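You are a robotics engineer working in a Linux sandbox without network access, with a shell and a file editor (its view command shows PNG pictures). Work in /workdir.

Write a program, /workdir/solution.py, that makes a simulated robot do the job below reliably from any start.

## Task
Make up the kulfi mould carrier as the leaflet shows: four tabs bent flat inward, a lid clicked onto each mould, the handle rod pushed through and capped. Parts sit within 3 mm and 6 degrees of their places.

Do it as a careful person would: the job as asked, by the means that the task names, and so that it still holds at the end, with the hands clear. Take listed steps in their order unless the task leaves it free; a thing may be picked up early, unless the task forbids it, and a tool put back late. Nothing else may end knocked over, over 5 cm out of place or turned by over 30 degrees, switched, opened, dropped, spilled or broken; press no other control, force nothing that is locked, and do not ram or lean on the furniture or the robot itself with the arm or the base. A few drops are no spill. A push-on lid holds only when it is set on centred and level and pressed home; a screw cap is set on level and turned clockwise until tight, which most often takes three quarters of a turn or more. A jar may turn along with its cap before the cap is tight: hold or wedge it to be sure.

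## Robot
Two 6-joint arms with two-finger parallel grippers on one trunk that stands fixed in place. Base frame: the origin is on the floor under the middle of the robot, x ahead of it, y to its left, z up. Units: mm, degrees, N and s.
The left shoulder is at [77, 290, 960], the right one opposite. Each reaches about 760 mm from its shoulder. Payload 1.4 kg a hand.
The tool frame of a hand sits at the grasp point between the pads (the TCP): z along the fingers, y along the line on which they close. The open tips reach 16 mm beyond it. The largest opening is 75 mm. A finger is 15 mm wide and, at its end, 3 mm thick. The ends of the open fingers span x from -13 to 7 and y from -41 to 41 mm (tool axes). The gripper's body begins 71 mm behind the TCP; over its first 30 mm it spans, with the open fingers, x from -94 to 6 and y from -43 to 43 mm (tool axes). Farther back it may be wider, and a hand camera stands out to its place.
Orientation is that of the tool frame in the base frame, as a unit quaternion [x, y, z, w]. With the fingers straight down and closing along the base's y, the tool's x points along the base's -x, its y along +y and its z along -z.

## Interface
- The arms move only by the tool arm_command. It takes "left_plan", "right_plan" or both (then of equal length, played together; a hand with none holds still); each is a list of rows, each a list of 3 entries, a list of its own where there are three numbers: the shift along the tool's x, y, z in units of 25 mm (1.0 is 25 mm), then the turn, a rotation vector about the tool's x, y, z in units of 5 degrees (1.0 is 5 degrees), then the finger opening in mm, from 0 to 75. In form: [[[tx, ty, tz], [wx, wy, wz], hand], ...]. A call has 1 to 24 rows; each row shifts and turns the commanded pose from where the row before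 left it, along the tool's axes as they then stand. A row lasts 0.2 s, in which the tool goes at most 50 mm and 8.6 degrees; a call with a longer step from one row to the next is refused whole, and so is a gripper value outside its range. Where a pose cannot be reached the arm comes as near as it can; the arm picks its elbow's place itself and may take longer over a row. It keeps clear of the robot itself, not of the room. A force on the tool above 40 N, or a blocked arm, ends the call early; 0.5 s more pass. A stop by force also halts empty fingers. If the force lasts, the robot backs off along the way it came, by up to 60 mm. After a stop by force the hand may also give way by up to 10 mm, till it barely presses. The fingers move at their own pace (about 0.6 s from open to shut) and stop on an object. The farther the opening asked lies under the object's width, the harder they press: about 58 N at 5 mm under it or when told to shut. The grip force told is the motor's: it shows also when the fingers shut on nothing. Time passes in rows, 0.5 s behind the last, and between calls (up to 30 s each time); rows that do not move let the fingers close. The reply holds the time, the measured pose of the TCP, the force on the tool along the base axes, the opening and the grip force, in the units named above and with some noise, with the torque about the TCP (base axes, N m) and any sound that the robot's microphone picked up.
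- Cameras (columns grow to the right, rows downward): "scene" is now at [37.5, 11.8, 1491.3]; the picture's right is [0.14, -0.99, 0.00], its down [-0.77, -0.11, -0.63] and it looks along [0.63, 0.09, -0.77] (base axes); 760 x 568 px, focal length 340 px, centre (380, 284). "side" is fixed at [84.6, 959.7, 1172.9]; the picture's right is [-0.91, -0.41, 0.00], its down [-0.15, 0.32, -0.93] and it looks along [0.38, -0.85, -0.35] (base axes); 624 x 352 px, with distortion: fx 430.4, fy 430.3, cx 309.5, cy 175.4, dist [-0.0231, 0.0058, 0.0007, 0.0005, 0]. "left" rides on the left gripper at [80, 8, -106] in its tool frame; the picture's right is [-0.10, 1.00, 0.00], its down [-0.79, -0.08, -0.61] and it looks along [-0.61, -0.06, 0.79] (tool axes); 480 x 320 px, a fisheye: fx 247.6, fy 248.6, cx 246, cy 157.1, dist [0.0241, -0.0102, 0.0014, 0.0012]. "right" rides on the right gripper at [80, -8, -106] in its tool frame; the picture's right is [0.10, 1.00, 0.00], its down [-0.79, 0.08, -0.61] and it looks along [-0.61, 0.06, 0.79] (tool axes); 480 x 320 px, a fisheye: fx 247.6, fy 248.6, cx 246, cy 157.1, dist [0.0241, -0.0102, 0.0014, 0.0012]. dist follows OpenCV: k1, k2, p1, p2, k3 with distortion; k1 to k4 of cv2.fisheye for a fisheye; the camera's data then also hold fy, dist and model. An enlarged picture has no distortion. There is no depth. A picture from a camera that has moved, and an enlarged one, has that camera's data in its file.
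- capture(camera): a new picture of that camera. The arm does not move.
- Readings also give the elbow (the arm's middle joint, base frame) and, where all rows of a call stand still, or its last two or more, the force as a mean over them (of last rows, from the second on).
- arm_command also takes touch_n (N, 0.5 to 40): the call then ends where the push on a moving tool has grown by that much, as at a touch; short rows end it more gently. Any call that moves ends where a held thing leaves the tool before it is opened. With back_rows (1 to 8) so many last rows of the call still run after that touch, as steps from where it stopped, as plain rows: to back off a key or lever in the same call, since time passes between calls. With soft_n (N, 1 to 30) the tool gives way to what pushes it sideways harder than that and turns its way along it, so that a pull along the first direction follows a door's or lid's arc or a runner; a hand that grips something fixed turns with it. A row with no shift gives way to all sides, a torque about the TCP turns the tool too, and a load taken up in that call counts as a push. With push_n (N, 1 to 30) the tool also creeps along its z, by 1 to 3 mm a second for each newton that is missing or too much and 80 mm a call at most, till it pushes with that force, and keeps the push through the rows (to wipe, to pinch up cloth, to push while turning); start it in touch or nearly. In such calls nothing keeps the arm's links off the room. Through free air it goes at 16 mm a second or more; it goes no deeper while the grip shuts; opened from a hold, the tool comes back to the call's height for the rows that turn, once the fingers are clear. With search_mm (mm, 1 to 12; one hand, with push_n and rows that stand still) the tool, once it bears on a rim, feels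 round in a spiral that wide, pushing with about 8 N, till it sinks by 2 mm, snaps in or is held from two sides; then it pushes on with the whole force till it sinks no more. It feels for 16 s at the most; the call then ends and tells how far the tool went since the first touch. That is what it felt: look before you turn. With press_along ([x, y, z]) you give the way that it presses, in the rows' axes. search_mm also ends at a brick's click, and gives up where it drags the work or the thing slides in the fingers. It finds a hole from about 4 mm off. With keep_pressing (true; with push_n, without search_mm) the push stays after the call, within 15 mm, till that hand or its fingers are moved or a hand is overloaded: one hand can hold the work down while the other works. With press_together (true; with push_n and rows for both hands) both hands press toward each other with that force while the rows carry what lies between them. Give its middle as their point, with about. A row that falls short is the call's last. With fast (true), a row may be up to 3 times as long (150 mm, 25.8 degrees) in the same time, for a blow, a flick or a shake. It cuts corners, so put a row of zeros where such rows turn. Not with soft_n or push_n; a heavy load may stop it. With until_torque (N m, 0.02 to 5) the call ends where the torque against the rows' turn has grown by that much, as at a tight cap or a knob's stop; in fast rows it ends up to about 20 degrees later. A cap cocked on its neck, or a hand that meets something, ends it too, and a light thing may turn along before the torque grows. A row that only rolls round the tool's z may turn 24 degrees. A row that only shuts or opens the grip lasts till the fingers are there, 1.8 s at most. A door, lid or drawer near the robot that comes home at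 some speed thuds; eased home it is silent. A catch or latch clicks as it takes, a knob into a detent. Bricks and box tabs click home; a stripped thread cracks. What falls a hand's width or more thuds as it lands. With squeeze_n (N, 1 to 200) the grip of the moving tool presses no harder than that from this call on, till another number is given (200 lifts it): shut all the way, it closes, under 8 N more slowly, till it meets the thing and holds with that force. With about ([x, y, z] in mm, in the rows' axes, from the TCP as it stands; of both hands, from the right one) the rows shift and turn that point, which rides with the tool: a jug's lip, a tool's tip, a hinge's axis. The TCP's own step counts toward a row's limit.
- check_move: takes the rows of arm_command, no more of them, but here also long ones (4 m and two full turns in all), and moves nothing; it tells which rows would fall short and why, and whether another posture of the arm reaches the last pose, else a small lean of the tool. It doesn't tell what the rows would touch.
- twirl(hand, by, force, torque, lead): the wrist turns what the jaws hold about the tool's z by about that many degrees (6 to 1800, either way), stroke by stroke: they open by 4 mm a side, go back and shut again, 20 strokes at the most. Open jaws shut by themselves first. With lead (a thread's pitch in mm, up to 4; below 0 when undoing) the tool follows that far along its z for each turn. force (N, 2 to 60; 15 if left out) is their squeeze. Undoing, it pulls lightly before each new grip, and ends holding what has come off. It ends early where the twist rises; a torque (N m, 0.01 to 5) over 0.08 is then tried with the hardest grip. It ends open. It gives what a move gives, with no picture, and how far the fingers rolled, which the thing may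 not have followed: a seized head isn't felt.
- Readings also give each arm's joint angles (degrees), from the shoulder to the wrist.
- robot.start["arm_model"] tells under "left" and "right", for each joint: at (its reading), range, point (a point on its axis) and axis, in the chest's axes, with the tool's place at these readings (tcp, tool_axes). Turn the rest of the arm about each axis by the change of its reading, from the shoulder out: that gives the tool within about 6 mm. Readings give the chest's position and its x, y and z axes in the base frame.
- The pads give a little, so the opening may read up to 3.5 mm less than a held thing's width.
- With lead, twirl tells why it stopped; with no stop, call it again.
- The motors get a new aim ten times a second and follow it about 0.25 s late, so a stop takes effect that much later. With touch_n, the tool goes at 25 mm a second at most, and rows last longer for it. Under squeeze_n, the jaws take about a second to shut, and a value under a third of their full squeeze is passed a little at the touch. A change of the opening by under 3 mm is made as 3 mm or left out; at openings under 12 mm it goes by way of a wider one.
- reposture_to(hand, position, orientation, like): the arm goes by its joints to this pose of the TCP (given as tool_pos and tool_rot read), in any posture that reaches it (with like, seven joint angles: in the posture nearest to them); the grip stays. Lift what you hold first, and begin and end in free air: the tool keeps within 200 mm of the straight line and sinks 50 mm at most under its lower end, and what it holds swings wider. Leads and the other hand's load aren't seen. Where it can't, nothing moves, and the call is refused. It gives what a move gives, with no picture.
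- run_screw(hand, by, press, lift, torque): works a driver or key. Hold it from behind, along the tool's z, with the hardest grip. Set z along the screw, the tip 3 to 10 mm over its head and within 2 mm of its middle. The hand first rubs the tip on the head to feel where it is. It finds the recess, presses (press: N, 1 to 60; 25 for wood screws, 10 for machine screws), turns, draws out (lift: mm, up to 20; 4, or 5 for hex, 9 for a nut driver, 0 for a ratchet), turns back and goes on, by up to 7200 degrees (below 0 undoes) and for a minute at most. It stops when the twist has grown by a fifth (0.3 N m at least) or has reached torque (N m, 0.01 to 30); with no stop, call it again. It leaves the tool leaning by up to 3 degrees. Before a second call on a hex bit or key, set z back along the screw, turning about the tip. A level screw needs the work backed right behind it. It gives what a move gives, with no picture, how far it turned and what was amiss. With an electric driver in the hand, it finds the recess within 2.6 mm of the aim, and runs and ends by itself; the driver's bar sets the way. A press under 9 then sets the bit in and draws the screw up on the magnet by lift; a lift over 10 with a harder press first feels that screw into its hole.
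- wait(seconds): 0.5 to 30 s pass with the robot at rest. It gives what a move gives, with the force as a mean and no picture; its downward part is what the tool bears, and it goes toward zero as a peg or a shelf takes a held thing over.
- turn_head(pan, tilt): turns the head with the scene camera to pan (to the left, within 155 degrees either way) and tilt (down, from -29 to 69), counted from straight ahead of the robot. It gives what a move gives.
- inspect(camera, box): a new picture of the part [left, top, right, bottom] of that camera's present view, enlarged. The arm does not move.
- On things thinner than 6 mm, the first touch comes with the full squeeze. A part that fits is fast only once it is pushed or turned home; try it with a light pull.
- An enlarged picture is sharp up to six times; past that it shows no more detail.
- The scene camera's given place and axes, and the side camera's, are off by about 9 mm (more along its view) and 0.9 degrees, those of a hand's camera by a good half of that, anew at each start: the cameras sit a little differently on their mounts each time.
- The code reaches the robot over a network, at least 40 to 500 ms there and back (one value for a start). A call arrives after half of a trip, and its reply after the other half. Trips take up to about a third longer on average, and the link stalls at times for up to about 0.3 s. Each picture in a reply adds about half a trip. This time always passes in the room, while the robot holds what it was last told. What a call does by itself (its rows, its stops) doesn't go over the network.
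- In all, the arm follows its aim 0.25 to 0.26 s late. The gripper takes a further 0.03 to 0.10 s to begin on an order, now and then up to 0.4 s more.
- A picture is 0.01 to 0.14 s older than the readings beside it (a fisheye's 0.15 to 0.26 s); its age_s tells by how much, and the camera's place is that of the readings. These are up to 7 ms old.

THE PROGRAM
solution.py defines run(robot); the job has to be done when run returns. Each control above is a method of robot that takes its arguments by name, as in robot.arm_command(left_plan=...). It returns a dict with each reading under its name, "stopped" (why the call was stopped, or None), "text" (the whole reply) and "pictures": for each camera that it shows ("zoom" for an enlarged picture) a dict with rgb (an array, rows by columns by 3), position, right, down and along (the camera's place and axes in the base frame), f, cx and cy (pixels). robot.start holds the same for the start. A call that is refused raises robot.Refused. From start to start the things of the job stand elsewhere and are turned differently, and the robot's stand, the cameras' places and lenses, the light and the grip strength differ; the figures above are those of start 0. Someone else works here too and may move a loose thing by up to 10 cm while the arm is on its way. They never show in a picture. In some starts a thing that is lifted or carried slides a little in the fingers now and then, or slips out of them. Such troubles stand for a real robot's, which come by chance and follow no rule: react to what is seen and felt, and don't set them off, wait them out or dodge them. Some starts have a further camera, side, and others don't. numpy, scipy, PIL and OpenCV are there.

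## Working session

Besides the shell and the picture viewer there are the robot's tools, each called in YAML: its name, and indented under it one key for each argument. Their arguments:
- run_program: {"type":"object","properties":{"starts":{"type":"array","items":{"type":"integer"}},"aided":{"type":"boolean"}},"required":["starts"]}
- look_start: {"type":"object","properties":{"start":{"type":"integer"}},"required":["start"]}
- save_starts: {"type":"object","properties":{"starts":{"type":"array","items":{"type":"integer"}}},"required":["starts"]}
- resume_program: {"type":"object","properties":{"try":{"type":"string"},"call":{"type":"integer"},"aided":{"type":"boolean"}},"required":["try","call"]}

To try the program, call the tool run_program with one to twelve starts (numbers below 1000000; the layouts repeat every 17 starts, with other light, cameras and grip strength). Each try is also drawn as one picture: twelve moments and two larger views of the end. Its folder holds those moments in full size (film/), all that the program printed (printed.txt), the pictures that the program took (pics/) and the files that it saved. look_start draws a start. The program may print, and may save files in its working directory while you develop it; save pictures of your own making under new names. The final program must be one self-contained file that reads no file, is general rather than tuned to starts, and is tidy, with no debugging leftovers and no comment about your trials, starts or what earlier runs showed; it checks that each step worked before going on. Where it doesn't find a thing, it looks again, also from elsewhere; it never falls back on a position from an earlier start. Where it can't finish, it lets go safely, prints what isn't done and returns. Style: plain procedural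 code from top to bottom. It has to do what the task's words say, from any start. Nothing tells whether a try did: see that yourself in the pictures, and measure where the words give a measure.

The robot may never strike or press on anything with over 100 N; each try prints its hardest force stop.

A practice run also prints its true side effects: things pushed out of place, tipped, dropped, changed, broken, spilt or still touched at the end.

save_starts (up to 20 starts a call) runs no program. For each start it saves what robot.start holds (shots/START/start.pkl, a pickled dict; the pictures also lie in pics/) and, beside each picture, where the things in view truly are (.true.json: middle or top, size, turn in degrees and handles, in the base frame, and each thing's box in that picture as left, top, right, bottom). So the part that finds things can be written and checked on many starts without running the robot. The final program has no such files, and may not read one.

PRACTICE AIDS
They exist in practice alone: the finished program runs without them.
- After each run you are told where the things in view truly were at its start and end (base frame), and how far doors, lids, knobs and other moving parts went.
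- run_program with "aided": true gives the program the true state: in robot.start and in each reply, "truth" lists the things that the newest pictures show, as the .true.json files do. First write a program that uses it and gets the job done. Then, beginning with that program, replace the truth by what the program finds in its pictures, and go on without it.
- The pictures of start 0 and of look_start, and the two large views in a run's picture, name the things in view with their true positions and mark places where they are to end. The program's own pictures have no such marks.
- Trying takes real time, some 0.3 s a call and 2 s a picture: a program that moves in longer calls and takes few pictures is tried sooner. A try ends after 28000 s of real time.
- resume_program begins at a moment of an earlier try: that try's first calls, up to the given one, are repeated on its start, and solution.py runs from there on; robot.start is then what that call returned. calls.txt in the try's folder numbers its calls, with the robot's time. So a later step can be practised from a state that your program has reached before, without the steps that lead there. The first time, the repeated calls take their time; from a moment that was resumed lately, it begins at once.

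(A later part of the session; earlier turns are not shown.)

```bash
cd /workdir; ls; ls dev; wc -l dev/*.py
```

```text
dev
pics
runs
shots
solution.py
start0
a.png
arm.py
armerr.pkl
b.png
ba.py
base.py
base_old.py
brief.sh
build.sh
c.png
d1.txt
d2.txt
devrun.py
dims.pkl
dry.py
e_k.py
e_settle.py
edit.py
exp.py
exp2.py
exp3.py
exp4.py
exp5.py
exp6.py
exp7.py
fail10.pkl
fail13.pkl
fail14.pkl
fail15.pkl
fail16.pkl
fail2.pkl
fail4.pkl
fail6.pkl
fit0.py
job.py
kin0.py
last.py
layouts.py
lib.py
load.py
logw.py
main.py
mont.py
old
ov.py
plan.py
replay.py
rows.py
see.py
seg.sh
shape.py
steps.py
steps_log.py
survey.py
t1.py
t10.py
t11.py
t12.py
t13.py
t14.py
t15.py
t16.py
t17.py
t18.py
t19.py
t2.py
t20.py
t21.py
t22.py
t23.py
t24.py
t25.py
t26.py
t27.py
t28.py
t29.py
t3.py
t30.py
t31.py
t32.py
t33.py
t34.py
t35.py
t36.py
t37.py
t38.py
t39.py
t4.py
t40.py
t41.py
t42.py
t43.py
t44.py
t45.py
t46.py
t47.py
t48.py
t49.py
t5.py
t50.py
t51.py
t52.py
t53.py
t54.py
t55.py
t56.py
t57.py
t58.py
t59.py
t6.py
t60.py
t61.py
t62.py
t63.py
t7.py
t8.py
t9.py
t9b.py
texts.py
truecam.pkl
v1.py
world.pkl
   184 dev/arm.py
    93 dev/ba.py
   142 dev/base.py
   126 dev/base_old.py
   140 dev/devrun.py
    60 dev/dry.py
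    28 dev/e_k.py
    18 dev/e_settle.py
     4 dev/edit.py
     3 dev/exp.py
    47 dev/exp2.py
    34 dev/exp3.py
    34 dev/exp4.py
    25 dev/exp5.py
     4 dev/exp6.py
    57 dev/exp7.py
    85 dev/fit0.py
   812 dev/job.py
    22 dev/kin0.py
     8 dev/last.py
    28 dev/layouts.py
    69 dev/lib.py
    42 dev/load.py
    22 dev/logw.py
   136 dev/main.py
    15 dev/mont.py
     9 dev/ov.py
   391 dev/plan.py
    19 dev/replay.py
     7 dev/rows.py
   191 dev/see.py
   172 dev/shape.py
   343 dev/steps.py
    12 dev/steps_log.py
   110 dev/survey.py
    24 dev/t1.py
    17 dev/t10.py
    11 dev/t11.py
    30 dev/t12.py
    15 dev/t13.py
    16 dev/t14.py
    12 dev/t15.py
    14 dev/t16.py
    19 dev/t17.py
    15 dev/t18.py
    17 dev/t19.py
    20 dev/t2.py
     7 dev/t20.py
    12 dev/t21.py
    14 dev/t22.py
     9 dev/t23.py
    26 dev/t24.py
    13 dev/t25.py
    14 dev/t26.py
    10 dev/t27.py
     8 dev/t28.py
    14 dev/t29.py
    37 dev/t3.py
    11 dev/t30.py
    26 dev/t31.py
    10 dev/t32.py
    10 dev/t33.py
    14 dev/t34.py
    11 dev/t35.py
    11 dev/t36.py
    14 dev/t37.py
    15 dev/t38.py
    19 dev/t39.py
    33 dev/t4.py
    24 dev/t40.py
    13 dev/t41.py
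    18 dev/t42.py
    16 dev/t43.py
    10 dev/t44.py
    25 dev/t45.py
    11 dev/t46.py
    14 dev/t47.py
    18 dev/t48.py
    16 dev/t49.py
    20 dev/t5.py
    13 dev/t50.py
     8 dev/t51.py
    16 dev/t52.py
    20 dev/t53.py
     6 dev/t54.py
    38 dev/t55.py
    14 dev/t56.py
    23 dev/t57.py
     8 dev/t58.py
    15 dev/t59.py
    54 dev/t6.py
    24 dev/t60.py
    11 dev/t61.py
    26 dev/t62.py
    15 dev/t63.py
    11 dev/t7.py
    24 dev/t8.py
    33 dev/t9.py
    30 dev/t9b.py
     8 dev/texts.py
     8 dev/v1.py
  4630 total
```

```bash
cd /workdir/dev; cat base.py shape.py see.py
```

```text
import numpy as np
import cv2
from scipy.sparse.csgraph import dijkstra
from scipy.spatial import ConvexHull
from scipy.spatial.transform import Rotation

SIDES = {"left": 1.0, "right": -1.0}
UP = np.array([0.0, 0.0, 1.0])


def unit(v):
    v = np.asarray(v, float)
    return v / np.maximum(np.linalg.norm(v, axis=-1, keepdims=True), 1e-12)


def turn(v):
    return cv2.Rodrigues(np.radians(np.array(v, float)))[0]


def turn_vector(R):
    return np.degrees(Rotation.from_matrix(R).as_rotvec())


def frame(R=None, p=(0, 0, 0)):
    T = np.eye(4)
    if R is not None:
        T[:3, :3] = R
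    T[:3, 3] = p
    return T


def inv(T):
    return frame(T[:3, :3].T, -T[:3, :3].T @ T[:3, 3])


def apply(T, P):
    return np.asarray(P, float) @ T[:3, :3].T + T[:3, 3]


def moved(T, x):
    """T shifted by x[:3] and turned about its own origin by x[3:], both along the outer axes."""
    return frame(turn(x[3:6]) @ T[:3, :3], T[:3, 3] + x[:3])


def difference(A, B):
    return np.r_[A[:3, 3] - B[:3, 3], turn_vector(A[:3, :3] @ B[:3, :3].T)]


def shifted(T, d):
    return frame(T[:3, :3], T[:3, 3] + np.asarray(d, float))


def blend(A, B, t):
    return frame(A[:3, :3] @ turn(t * turn_vector(A[:3, :3].T @ B[:3, :3])), A[:3, 3] + t * (B[:3, 3] - A[:3, 3]))


def swung(T, point, v):
    """T turned about point by the rotation vector v."""
    return frame(turn(v), np.array(point) - turn(v) @ point) @ T


def gap(A, B):
    return np.linalg.norm(A[:3, 3] - B[:3, 3]), np.linalg.norm(turn_vector(A[:3, :3].T @ B[:3, :3]))


def hand_axes(azimuth, tilt, roll=0.0):
    return turn([0, 0, azimuth]) @ turn([0, 180 - tilt, 0]) @ turn([0, 0, roll])


LOW = np.array([-148.0, -88, 2, -88, 2, -118])
HIGH = np.array([173.0, 118, 175, 88, 178, 118])


def link_frames(side, q):
    s = SIDES[side]
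    steps = [((60, 300 * s, 960), (0, 0, -s * q[0])), ((20, 0, 0), (0, q[1], 0)), ((0, 0, 264), (0, q[2], 0)),
             ((-60, 0, 245), (0, q[3], 0)), ((0, 0, 74), (-s * (q[4] - 90), 0, 0)), ((0, 0, 0), (0, 0, -s * q[5])),
             ((44, 0, 166.3), (0, 0, 0))]
    T, out = np.eye(4), []
    for p, v in steps:
        T = T @ frame(turn(v), p)
        out.append(T)
    return out


def joints_for(side, T):
    s = SIDES[side]
    w = apply(T, [-44, 0, -166.3]) - [60, 300 * s, 960]
    a = np.arctan2(w[1], w[0])
    R = turn([0, 0, -np.degrees(a)]) @ T[:3, :3]
    pitch = np.arctan2(R[0, 2], R[2, 2]) % (2 * np.pi)
    lean = -np.arcsin(np.clip(R[1, 2], -1, 1))
    rest = turn([-np.degrees(lean), 0, 0]) @ turn([0, -np.degrees(pitch), 0]) @ R
    r, h = np.hypot(w[0], w[1]) - 20 - 74 * np.sin(pitch), w[2] - 74 * np.cos(pitch)
    fore, kink = np.hypot(60, 245), np.arctan2(60, 245)
    c = (r * r + h * h - 264 ** 2 - fore ** 2) / (2 * 264 * fore)
    if abs(c) > 1:
        return None
    bend = np.arccos(c)
    shoulder = np.arctan2(r, h) - np.arctan2(fore * np.sin(bend), 264 + fore * c)
    q = np.degrees([-s * a, shoulder, bend + kink, pitch - shoulder - bend - kink, np.pi / 2 - s * lean,
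                    -s * np.arctan2(rest[1, 0], rest[0, 0])])
    return (q + 180) % 360 - 180


def read_pose(r, side):
    return frame(Rotation.from_quat(r[side + "_tool_rot"]).as_matrix(), r[side + "_tool_pos"])


def read_joints(r, side):
    return np.delete(np.array(r[side + "_joint angles"], float), 2)


def camera_pose(pic):
    U, _, V = np.linalg.svd(np.array([pic["right"], pic["down"], pic["along"]], float).T)
    return frame(U @ V, pic["position"])


def to_pixels(pic, C):
    C = np.asarray(C, float)
    if pic.get("model") == "fisheye":
        rho = np.maximum(np.hypot(C[..., 0], C[..., 1]), 1e-9)
        th = np.arctan2(rho, C[..., 2])
        k = pic["dist"]
        t2 = th * th
        m = th * (1 + t2 * (k[0] + t2 * (k[1] + t2 * (k[2] + t2 * k[3])))) / rho
    else:
        m = 1 / np.maximum(C[..., 2], 1e-3)
    return np.stack([pic["cx"] + pic["f"] * m * C[..., 0], pic["cy"] + pic.get("fy", pic["f"]) * m * C[..., 1]], -1)


def to_rays(pic, uv):
    uv = np.asarray(uv, float)
    x, y = (uv[..., 0] - pic["cx"]) / pic["f"], (uv[..., 1] - pic["cy"]) / pic.get("fy", pic["f"])
    if pic.get("model") != "fisheye":
        return unit(np.stack([x, y, np.ones_like(x)], -1))
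    d = np.maximum(np.hypot(x, y), 1e-9)
    th, k = d.copy(), pic["dist"]
    for _ in range(6):
        t2 = th * th
        th = d / (1 + t2 * (k[0] + t2 * (k[1] + t2 * (k[2] + t2 * k[3]))))
    return np.stack([np.sin(th) * x / d, np.sin(th) * y / d, np.cos(th)], -1)


# ---------------------------------------------------------------- the parts: outlines to look for, solids to avoid

TABLE = 760.0
HOLES = [(x, y) for x in (-58.0, 0.0, 58.0) for y in (-33.0, 33.0)]
TABS = [(x, y) for x in (-100.0, 100.0) for y in (-42.0, 42.0)]
EAR, EYE, WALL, DECK, TAB_TOP = 110.7, 83.7, 50.0, 51.3, 72.0
MOULD_HEIGHT, LID_HEIGHT, CAP_HEIGHT, SHAFT = 87.0, 12.0, 16.0, 238.0
PLAIN, GOLD, RED, DARK = np.array([[0, 0, 0], [0.4, 0.4, -0.8], [0.8, -0.6, -0.2], [-0.33, -0.33, -0.33]])
PROFILES = {"lid": [(22.8, 0), (22.1, 10.5), (20.5, 12)], "cap": [(9.8, 0), (9.8, 14.3), (8.2, 16)],
            "mould": [(12, 0), (19.8, 75), (19, 87)], "head": [(8.2, -16), (9.8, -14.3), (9.8, 0)],
            "shaft": [(4, 0), (4, 236.4), (2.5, 238)], "bottle": [(46, 3), (43, 100), (10, 198)]}


def line(a, b, count, tone=PLAIN):
    a, b = np.array(a, float), np.array(b, float)
    t = (np.arange(count) + 0.8) / (count + 0.6)
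    return np.hstack([a + np.outer(t, b - a), np.tile(np.r_[unit(b - a), tone], (count, 1))])


def ring(centre, radius, count, tone=PLAIN, u=(1, 0, 0), v=(0, 1, 0)):
    a = np.arange(count) * 2 * np.pi / count
    out, along = np.outer(np.cos(a), u) + np.outer(np.sin(a), v), np.outer(-np.sin(a), u) + np.outer(np.cos(a), v)
    return np.hstack([np.array(centre) + radius * out, along, np.tile(tone, (count, 1))])


def silhouette(profile, eye, count, tone):
    """Outline of a convex turned part as seen from eye."""
    P = np.array(profile, float)
    normals = np.vstack([[0, -1], unit(np.diff(P, axis=0)[:, ::-1] * [1, -1]), [0, 1]])
    parts = []
    for (r, z), below, above in zip(P, normals, normals[1:]):
        M = ring((0, 0, z), r, count, tone)
        view = np.c_[M[:, :2] @ eye[:2] / r - r, np.full(count, eye[2] - z)]
        parts.append(M[(view @ below) * (view @ above) < 0])
    for a, b, n in zip(P, P[1:], normals[1:]):
        c = (a[0] - n[1] * (eye[2] - a[1]) / n[0]) / max(np.hypot(eye[0], eye[1]), 1e-6)
        if abs(c) < 1 and b[1] - a[1] > 5:
            for angle in np.arctan2(eye[1], eye[0]) + np.arccos(c) * np.array([-1, 1]):
                w = np.array([np.cos(angle), np.sin(angle)])
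                parts.append(line([*a[0] * w, a[1]], [*b[0] * w, b[1]], int(2 + (b[1] - a[1]) / 7), tone))
    return np.vstack(parts)


def plate_outline():
    M = [ring((x, y, 0), 18.5, 20) for x, y in HOLES]
    for x, y in TABS:
        for e in (-1, 1):
            M += [line((x + 1.9 * e, y - 7, 0), (x + 1.9 * e, y + 7, 0), 3), line((x - 1, y + 8.3 * e, 0), (x + 1, y + 8.3 * e, 0), 1)]
    for s in (-1, 1):
        x = s * EAR
        M += [line((-111, 62.5 * s, 0), (111, 62.5 * s, 0), 26), line((x, -9, 95), (x, 9, 95), 4),
              ring((x, 0, EYE), 5.2, 12, PLAIN, (0, 1, 0), (0, 0, 1))]
        for t in (-1, 1):
            M += [line((111 * s, 15 * t, 0), (111 * s, 62.5 * t, 0), 7), line((x, 12.5 * t, 0), (x, 12.5 * t, 92), 12)]
    return np.vstack(M)


def pan_outline():
    M = []
    for s in (-1, 1):
        x = 100 * s
        M += [line((-100, 60 * s, 15), (100, 60 * s, 15), 26), line((-100, 60.5 * s, 0.3), (100, 60.5 * s, 0.3), 12),
              line((x, -60, 0.3), (x, 60, 0.3), 8), line((x, -34, WALL), (x, 34, WALL), 10)]
        for t in (-1, 1):
            M += [line((x, 50 * t, WALL), (x, 60 * t, WALL), 2), line((x, 60 * t, 15), (x, 60 * t, WALL), 5)]
    return np.vstack(M)


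def tab_outline():
    M = [line((0, -3, 22), (0, 3, 22), 2)]
    for e in (-1, 1):
        M += [line((0, 7 * e, 3), (0, 7 * e, 18), 4), line((0, 7 * e, 18), (0, 3 * e, 22), 1)]
    return np.vstack(M)


def block_outline():
    M = [ring((x, y, 28), 15.8, 16, DARK) for x in (-62, 0, 62) for y in (-32, 32)]
    for s in (-1, 1):
        M += [line((-95, 62.5 * s, 28), (95, 62.5 * s, 28), 20), line((95 * s, -62.5, 28), (95 * s, 62.5, 28), 14)]
    return np.vstack(M)


def polyline(corners, count, tone=PLAIN):
    return np.vstack([line(a, b, count, tone) for a, b in zip(corners, corners[1:])])


def carried(T, M):
    return np.hstack([apply(T, M[:, :3]), M[:, 3:6] @ T[:3, :3].T, M[:, 6:]])


OUTLINES = {"plate": plate_outline(), "block": block_outline(), "tab": tab_outline(),
            "stand": np.vstack([polyline([(x + a, b, 16) for a, b in ((-7, -55), (7, -55), (7, 55), (-7, 55), (-7, -55))], 7) for x in (-29, 29)]),
            "leaflet": polyline([(0, -210, 1), (0, 210, 1), (150, 210, 260), (150, -210, 260), (0, -210, 1)], 16),
            "beam": polyline([(90, -100, 80), (0, -100, 80), (0, -100, 0), (0, 100, 0), (150, 100, 0), (300, 100, 0)], 12, DARK)}
OUTLINES["pan"] = np.vstack([pan_outline()] + [carried(frame(None, (x, y, WALL)), tab_outline()) for x, y in TABS])


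MOUTH = ring((0, 0, MOULD_HEIGHT), 18.0, 40, DARK)


def lying(thing):
    return abs(thing["pose"][2, 2]) < 0.7


def outline(thing, eye):
    """Edge samples (point, tangent, colour inside) of a part in its own frame, as seen from eye."""
    kind, eye = thing["kind"], apply(inv(thing["pose"]), eye)
    if "outline" in thing:
        return thing["outline"]
    if kind == "rod":
        return np.vstack([silhouette(PROFILES["head"], eye, 32, RED), silhouette(PROFILES["shaft"], eye, 12, PLAIN)])
    if kind == "mould" and not lying(thing):
        return MOUTH
    if kind in PROFILES:
        return silhouette(PROFILES[kind], eye, 48 if kind == "lid" else 32, {"lid": GOLD, "cap": RED}.get(kind, PLAIN))
    return OUTLINES.get(kind, np.zeros((0, 9)))


def convex(corners):
    corners = np.array(corners, float)
    centre = (corners.min(0) + corners.max(0)) / 2
    return {"faces": np.unique(ConvexHull(corners).equations.round(5), axis=0), "centre": centre,
            "radius": np.linalg.norm(corners - centre, axis=1).max(), "corners": corners}


def box(xs, ys, zs):
    return convex([(x, y, z) for x in xs for y in ys for z in zs])


def drum(profile):
    return convex(np.vstack([ring((0, 0, z), r, 12)[:, :3] for r, z in profile]))


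SOLIDS = {"lid": [drum([(23, 0), (23, 12)])], "cap": [drum([(10, 0), (10, 16)])], "mould": [drum([(13, 0), (20, 75), (20, 87)])],
          "rod": [drum([(10, -16), (10, 0)]), drum([(4, 0), (4, SHAFT)])],
          "plate": [box((-111, 111), (-62.5, 62.5), (-1, 0))] + [box((x - 0.5, x + 0.5), (-12.5, 12.5), (0, 95)) for x in (-EAR, EAR)],
          "pan": [box((x - 0.5, x + 0.5), (-60, 60), (0, WALL)) for x in (-100, 100)]
          + [box((-100, 100), (y - 0.5, y + 0.5), (0, 15)) for y in (-60, 60)]
          + [box((x - 0.5, x + 0.5), (y - 7, y + 7), (WALL, TAB_TOP)) for x, y in TABS],
          "tab": [box((-0.5, 0.5), (-7, 7), (0, 22))],
          "cover": [box((-105, 105), (-60, 60), (0, 16))],
          "stand": [box((x - 7, x + 7), (-55, 55), (0, 16)) for x in (-29, 29)] + [box((-29, 29), (-15, 15), (0, 9))],
          "cradle": [box((x - 13, x + 13), (-24, 24), (0, 27)) for x in (46, 176)] + [box((46, 176), (-14, 14), (0, 9))],
          "bottle": [drum([(48, 0), (60, 230), (60, 300)])],
          "block": [box((-95, 95), (-62.5, 62.5), (0, 28))],
          "leaflet": [convex([(x, y, z) for x, z in ((0, 0), (150, 260), (170, 0)) for y in (-210, 210)])],
          "beam": [box((0, 700), (-100, 100), (0, 84)),
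                   convex([(x, y, z) for x in (62, 510) for y, z in ((-100, 84), (102, 84), (102, 100), (70, 380), (35, 380))])]}


FINGER_Z = (16, 8, -2, -14, -30, -48, -71)
FINGER_BACK = (-5.3, -10.9, -20.3, -31.3, -45.1, -64, -90)
FINGER_THICK = (2.85, 4.1, 6.1, 7.7, 15, 22.5, 25)
HAND_BODY = [box((-94, 6), (-45, 45), (-100, -71)), box((-75, -13), (-31, 31), (-200, -100)),
             box((-98, 75), (-14, 14), (-128, -110)), box((72, 102), (-23, 23), (-134, -100))]


def finger_solids(width):
    pieces = []
    for s in (-1, 1):
        cuts = [[(6, s * width / 2, z), (6, s * (width / 2 + t), z), (x, s * width / 2, z), (x, s * (width / 2 + 0.4 * t + 1), z)]
                for z, x, t in zip(FINGER_Z, FINGER_BACK, FINGER_THICK)]
        pieces += [convex(sum(cuts[:4], [])), convex(sum(cuts[3:], []))]
    return pieces


def finger_outline(s, width):
    back = [(x, s * (width / 2 + y), z) for x, y, z in zip(FINGER_BACK, (0.2, 0, 0.2, 1, 1.9), FINGER_Z)]
    outer = [(6, s * (width / 2 + t), z) for t, z in zip(FINGER_THICK[:6], FINGER_Z)]
    return np.vstack([polyline(back, 6, DARK), polyline(outer, 6, DARK), line(back[0], (6, back[0][1], 16), 4, DARK)])


# ---------------------------------------------------------------- fitting outlines to pictures

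MIDDLES = {"lid": (0, 0, 6), "cap": (0, 0, 8), "rod": (0, 0, -8), "mould": (0, 0, MOULD_HEIGHT), "beam": (60, 0, 40),
           "bottle": (0, 0, 90)}


def make_view(pic):
    view = dict(pic)
    view["soft"] = cv2.GaussianBlur(np.asarray(pic["rgb"], np.float32)[..., :3] + 25, (0, 0), 0.7)
    return view


def in_picture(view, uv, border=3):
    h, w = view["soft"].shape[:2]
    return (uv[..., 0] > border) & (uv[..., 0] < w - 1 - border) & (uv[..., 1] > border) & (uv[..., 1] < h - 1 - border)


def sample(image, uv):
    uv = np.asarray(uv, np.float32)
    return cv2.remap(image, uv[..., 0], uv[..., 1], cv2.INTER_LINEAR, borderMode=cv2.BORDER_REPLICATE)


def hidden(P, eye, blocker, grow):
    """Which points lie behind the solids of blocker, grown by grow."""
    back = inv(blocker["pose"])
    P, eye = apply(back, P), apply(back, eye)
    length = np.linalg.norm(eye - P, axis=1)
    out = np.zeros(len(P), bool)
    for piece in blocker.get("solids") or SOLIDS[blocker["kind"]]:
        F = piece["faces"]
        a, b = P @ F[:, :3].T + F[:, 3] - grow, F[:, :3] @ eye + F[:, 3] - grow
        t = a / np.where(abs(a - b) < 1e-9, 1e-9, a - b)
        enter, leave = np.where(a > 0, t, 0).max(1), np.where(b > 0, t, 1).min(1)
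        out |= (b > 0).any() & ~((a > 0) & (b > 0)).any(1) & (enter < leave) & (leave * length > 4)
    return out


def visible_outline(thing, eye, blockers):
    M = carried(thing["pose"], outline(thing, eye))
    keep = np.ones(len(M), bool)
    for b in blockers:
        if b is not thing or b["kind"] in ("plate", "pan"):
            keep &= ~hidden(M[:, :3], eye, b, b.get("blur", 1.0) if b is not thing else -0.3)
    return M[keep]


def project(view, camera, M, middle):
    """Pixels of edge samples, their outward normals and the pixels' motion along these for a shift of the samples."""
    C = apply(inv(camera), M[:, :3])
    uv = to_pixels(view, C)
    slope = np.stack([to_pixels(view, C + 0.1 * axis) - uv for axis in camera[:3, :3]], -1) / 0.1
    along = unit(np.einsum("nij,nj->ni", slope, M[:, 3:6]))
    n = np.c_[along[:, 1], -along[:, 0]]
    if middle is not None:
        n *= np.where(((uv - to_pixels(view, apply(inv(camera), middle))) * n).sum(1) < 0, -1, 1)[:, None]
    elif len(n):
        n *= -1
    return uv, n, np.einsum("ni,nij->nj", n, slope), in_picture(view, uv) & (C[:, 2] > 15)


def middle_of(thing):
    middle = thing.get("middle", MIDDLES.get(thing["kind"]))
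    return None if middle is None else apply(thing["pose"], middle)


def find_edges(view, uv, n, tone, reach):
    """Offset along n to the likeliest edge within reach pixels, and its strength between 0 and 1."""
    s = np.arange(-np.ceil(reach.max()) - 3, np.ceil(reach.max()) + 3.1, 0.5)
    across = np.c_[n[:, 1], -n[:, 0]]
    strip = sum(sample(view["soft"], (uv + k * across)[:, None] + s[:, None] * n[:, None]) for k in (-1.2, 0, 1.2)) / 3
    plain, g, s = strip[:, :-2] - strip[:, 2:], np.log(strip[:, :-2] / strip[:, 2:]), s[1:-1]
    grey = g.mean(2)
    g = np.where(tone.any(1)[:, None], np.maximum((g * tone[:, None]).sum(2), 0),
                 np.sqrt(grey ** 2 + 6 * ((g - grey[..., None]) ** 2).sum(2)))
    x = s / reach[:, None]
    score = ((g >= np.roll(g, 1, 1)) & (g > np.roll(g, -1, 1)) & (abs(x) <= 1)) * g / (g + 0.1) * np.exp(-x * x)
    i, k = np.arange(len(g)), np.clip(score.argmax(1), 3, len(s) - 4)
    strength = g[i, k] * (score.max(1) > 0) * (g[i, k] > 0.015)
    slope = (plain * plain[i, k][:, None]).sum(2)
    k = k - 2 + slope[i[:, None], k[:, None] + np.arange(-2, 3)].argmax(1)
    a, b, c = slope[i, k - 1], slope[i, k], slope[i, k + 1]
    return s[k] + np.clip(0.25 * (a - c) / np.minimum(a - 2 * b + c, -1e-6), -0.3, 0.3), strength / (strength + 0.04)


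def adjust(views, camera, camera_spread, loose, blockers, reaches):
    """Fits the camera and the things of loose, a list of (thing, spreads along its own axes), to edges in the views.

    Moves the things, notes how well each matches, and returns the camera with the information gained on it."""
    size = 6 + 6 * len(loose)
    prior = np.diag(np.r_[np.zeros(6), np.ravel([1 / np.square(s) for _, s in loose])])
    prior[:6, :6] = np.linalg.inv(camera_spread)
    first, starts, x = camera, [t["pose"] for t, _ in loose], np.zeros(size)
    for reach in reaches:
        blocks = []
        for k, (thing, _) in enumerate(loose):
            M = visible_outline(thing, camera[:3, 3], blockers)
            good, seen, R = 0, 0, starts[k][:3, :3]
            for view in views:
                uv, n, g, ok = project(view, camera, M, middle_of(thing))
                if ok.sum() < 4:
                    continue
                P, g = M[ok, :3], g[ok]
                scale = view["f"] / np.linalg.norm(P - camera[:3, 3], axis=1)
                span = np.clip(reach * scale, 1.8, 25)
                off, weight = find_edges(view, uv[ok], n[ok], M[ok, 6:], span)
                J = np.hstack([-g, -np.radians(np.cross(P - camera[:3, 3], g)), g @ R,
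                               np.radians(np.cross(P - thing["pose"][:3, 3], g)) @ R])
                blocks.append((np.r_[0:6, 6 + 6 * k:12 + 6 * k], J, off, weight, span / 3.5))
                good, seen = good + ((weight > 0.35) & (abs(off) < np.maximum(0.9, 0.7 * scale))).sum(), seen + ok.sum()
            thing["match"], thing["seen"] = good / max(seen, 1), seen
        step, H = np.zeros(size), prior
        for sweep in range(4):
            H, b = prior.copy(), -prior @ x
            for columns, J, off, weight, soft in blocks:
                w = weight / (1 + ((J @ step[columns] - off) / soft / (1 if sweep else 2.5)) ** 2) / np.maximum(soft, 0.8) ** 2
                H[np.ix_(columns, columns)] += J.T @ (w[:, None] * J)
                b[columns] += J.T @ (w * off)
            step = np.linalg.solve(H, b)
        x += step
        camera = moved(first, x[:6])
        for k, (thing, _) in enumerate(loose):
            thing["pose"] = starts[k] @ moved(np.eye(4), x[6 + 6 * k:12 + 6 * k])
    return camera, np.linalg.inv(np.linalg.inv(H)[:6, :6]) - prior[:6, :6]


def edge_field(view, tone, blur):
    """Edge directions as two planes: plain gradients for a colour, doubled angles for edges of any kind."""
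    key = (tuple(tone), round(blur, 1))
    if key not in view:
        image = cv2.GaussianBlur(np.log(view["soft"]), (0, 0), 0.8)
        gx, gy = cv2.Sobel(image, -1, 1, 0) / 8, cv2.Sobel(image, -1, 0, 1) / 8
        if tone.any():
            field = -np.dstack([gx @ tone, gy @ tone])
            field /= np.linalg.norm(field, axis=2, keepdims=True) + 0.06
        else:
            gx, gy = [3 * g - 2 * g.mean(2, keepdims=True) for g in (gx, gy)]
            field = np.dstack([(gx * gx - gy * gy).mean(2), 2 * (gx * gy).mean(2)])
            field /= np.linalg.norm(field, axis=2, keepdims=True) + 0.001
        view[key] = cv2.GaussianBlur(field.astype(np.float32), (0, 0), blur)
    return view[key]


def scan(view, camera, thing, shifts, step, blockers=()):
    """Edge support for the thing at each of the shifts of its pose."""
    probe = dict(thing, pose=shifted(thing["pose"], shifts.mean(0)))
    M = visible_outline(probe, camera[:3, 3], [probe, *blockers])
    if len(M) < 4:
        return np.zeros(len(shifts))
    M = M[::max(1, len(M) // 70)]
    n = project(view, camera, M, middle_of(probe))[1]
    R = camera[:3, :3]
    C = ((shifts - shifts.mean(0)) @ R)[:, None].astype(np.float32) + apply(inv(camera), M[:, :3]).astype(np.float32)
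    uv = to_pixels(view, C)
    blur = max(0.8, 0.55 * step * view["f"] / np.linalg.norm(probe["pose"][:3, 3] - camera[:3, 3]))
    total = 0
    for tone in np.unique(M[:, 6:], axis=0):
        some = (M[:, 6:] == tone).all(1)
        a, b = n[some].T
        want = np.c_[a, b] if tone.any() else np.c_[a * a - b * b, 2 * a * b]
        support = (sample(edge_field(view, tone, blur), uv[:, some]) * want.astype(np.float32)).sum(2)
        total = total + (support * in_picture(view, uv[:, some])).sum(1)
    return total / len(M)


def slide(view, camera, thing, spans, blockers):
    """Shifts a thing, by up to each of two spans either way, to where the picture bears it out best."""
    a, b = [np.outer(np.linspace(-1, 1, 2 * int(np.linalg.norm(s)) + 1), s) for s in spans]
    shifts = (a[:, None] + b).reshape(-1, 3)
    thing["pose"] = shifted(thing["pose"], shifts[scan(view, camera, thing, shifts, 1.5, blockers).argmax()])


def candidates(views, camera, kind, poses, area, step, count, apart):
    """The best supported poses of a kind: each of poses shifted over area, ((x0, x1), (y0, y1))."""
    grid = np.array([(x, y, 0) for x in np.arange(*area[0], step) for y in np.arange(*area[1], step)], float)
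    found = []
    for view in views:
        inside = grid[in_picture(view, to_pixels(view, apply(inv(camera), grid + poses[0][:3, 3])), 0)]
        for shifts in np.array_split(inside, len(inside) // 8000 + 1) if len(inside) else []:
            for pose in poses:
                score = scan(view, camera, {"kind": kind, "pose": pose}, shifts, step)
                for _ in range(count if len(poses) < 4 else 1):
                    k = score.argmax()
                    found.append((score[k], shifted(pose, shifts[k])))
                    score[np.linalg.norm(shifts - shifts[k], axis=1) < apart] = -1
    best = []
    for score, pose in sorted(found, key=lambda f: -f[0]):
        if len(best) < count and all(gap(pose, b["pose"])[0] > apart or gap(pose, b["pose"])[1] > 5 for b in best):
            best.append({"kind": kind, "pose": pose, "support": score})
    return best
```

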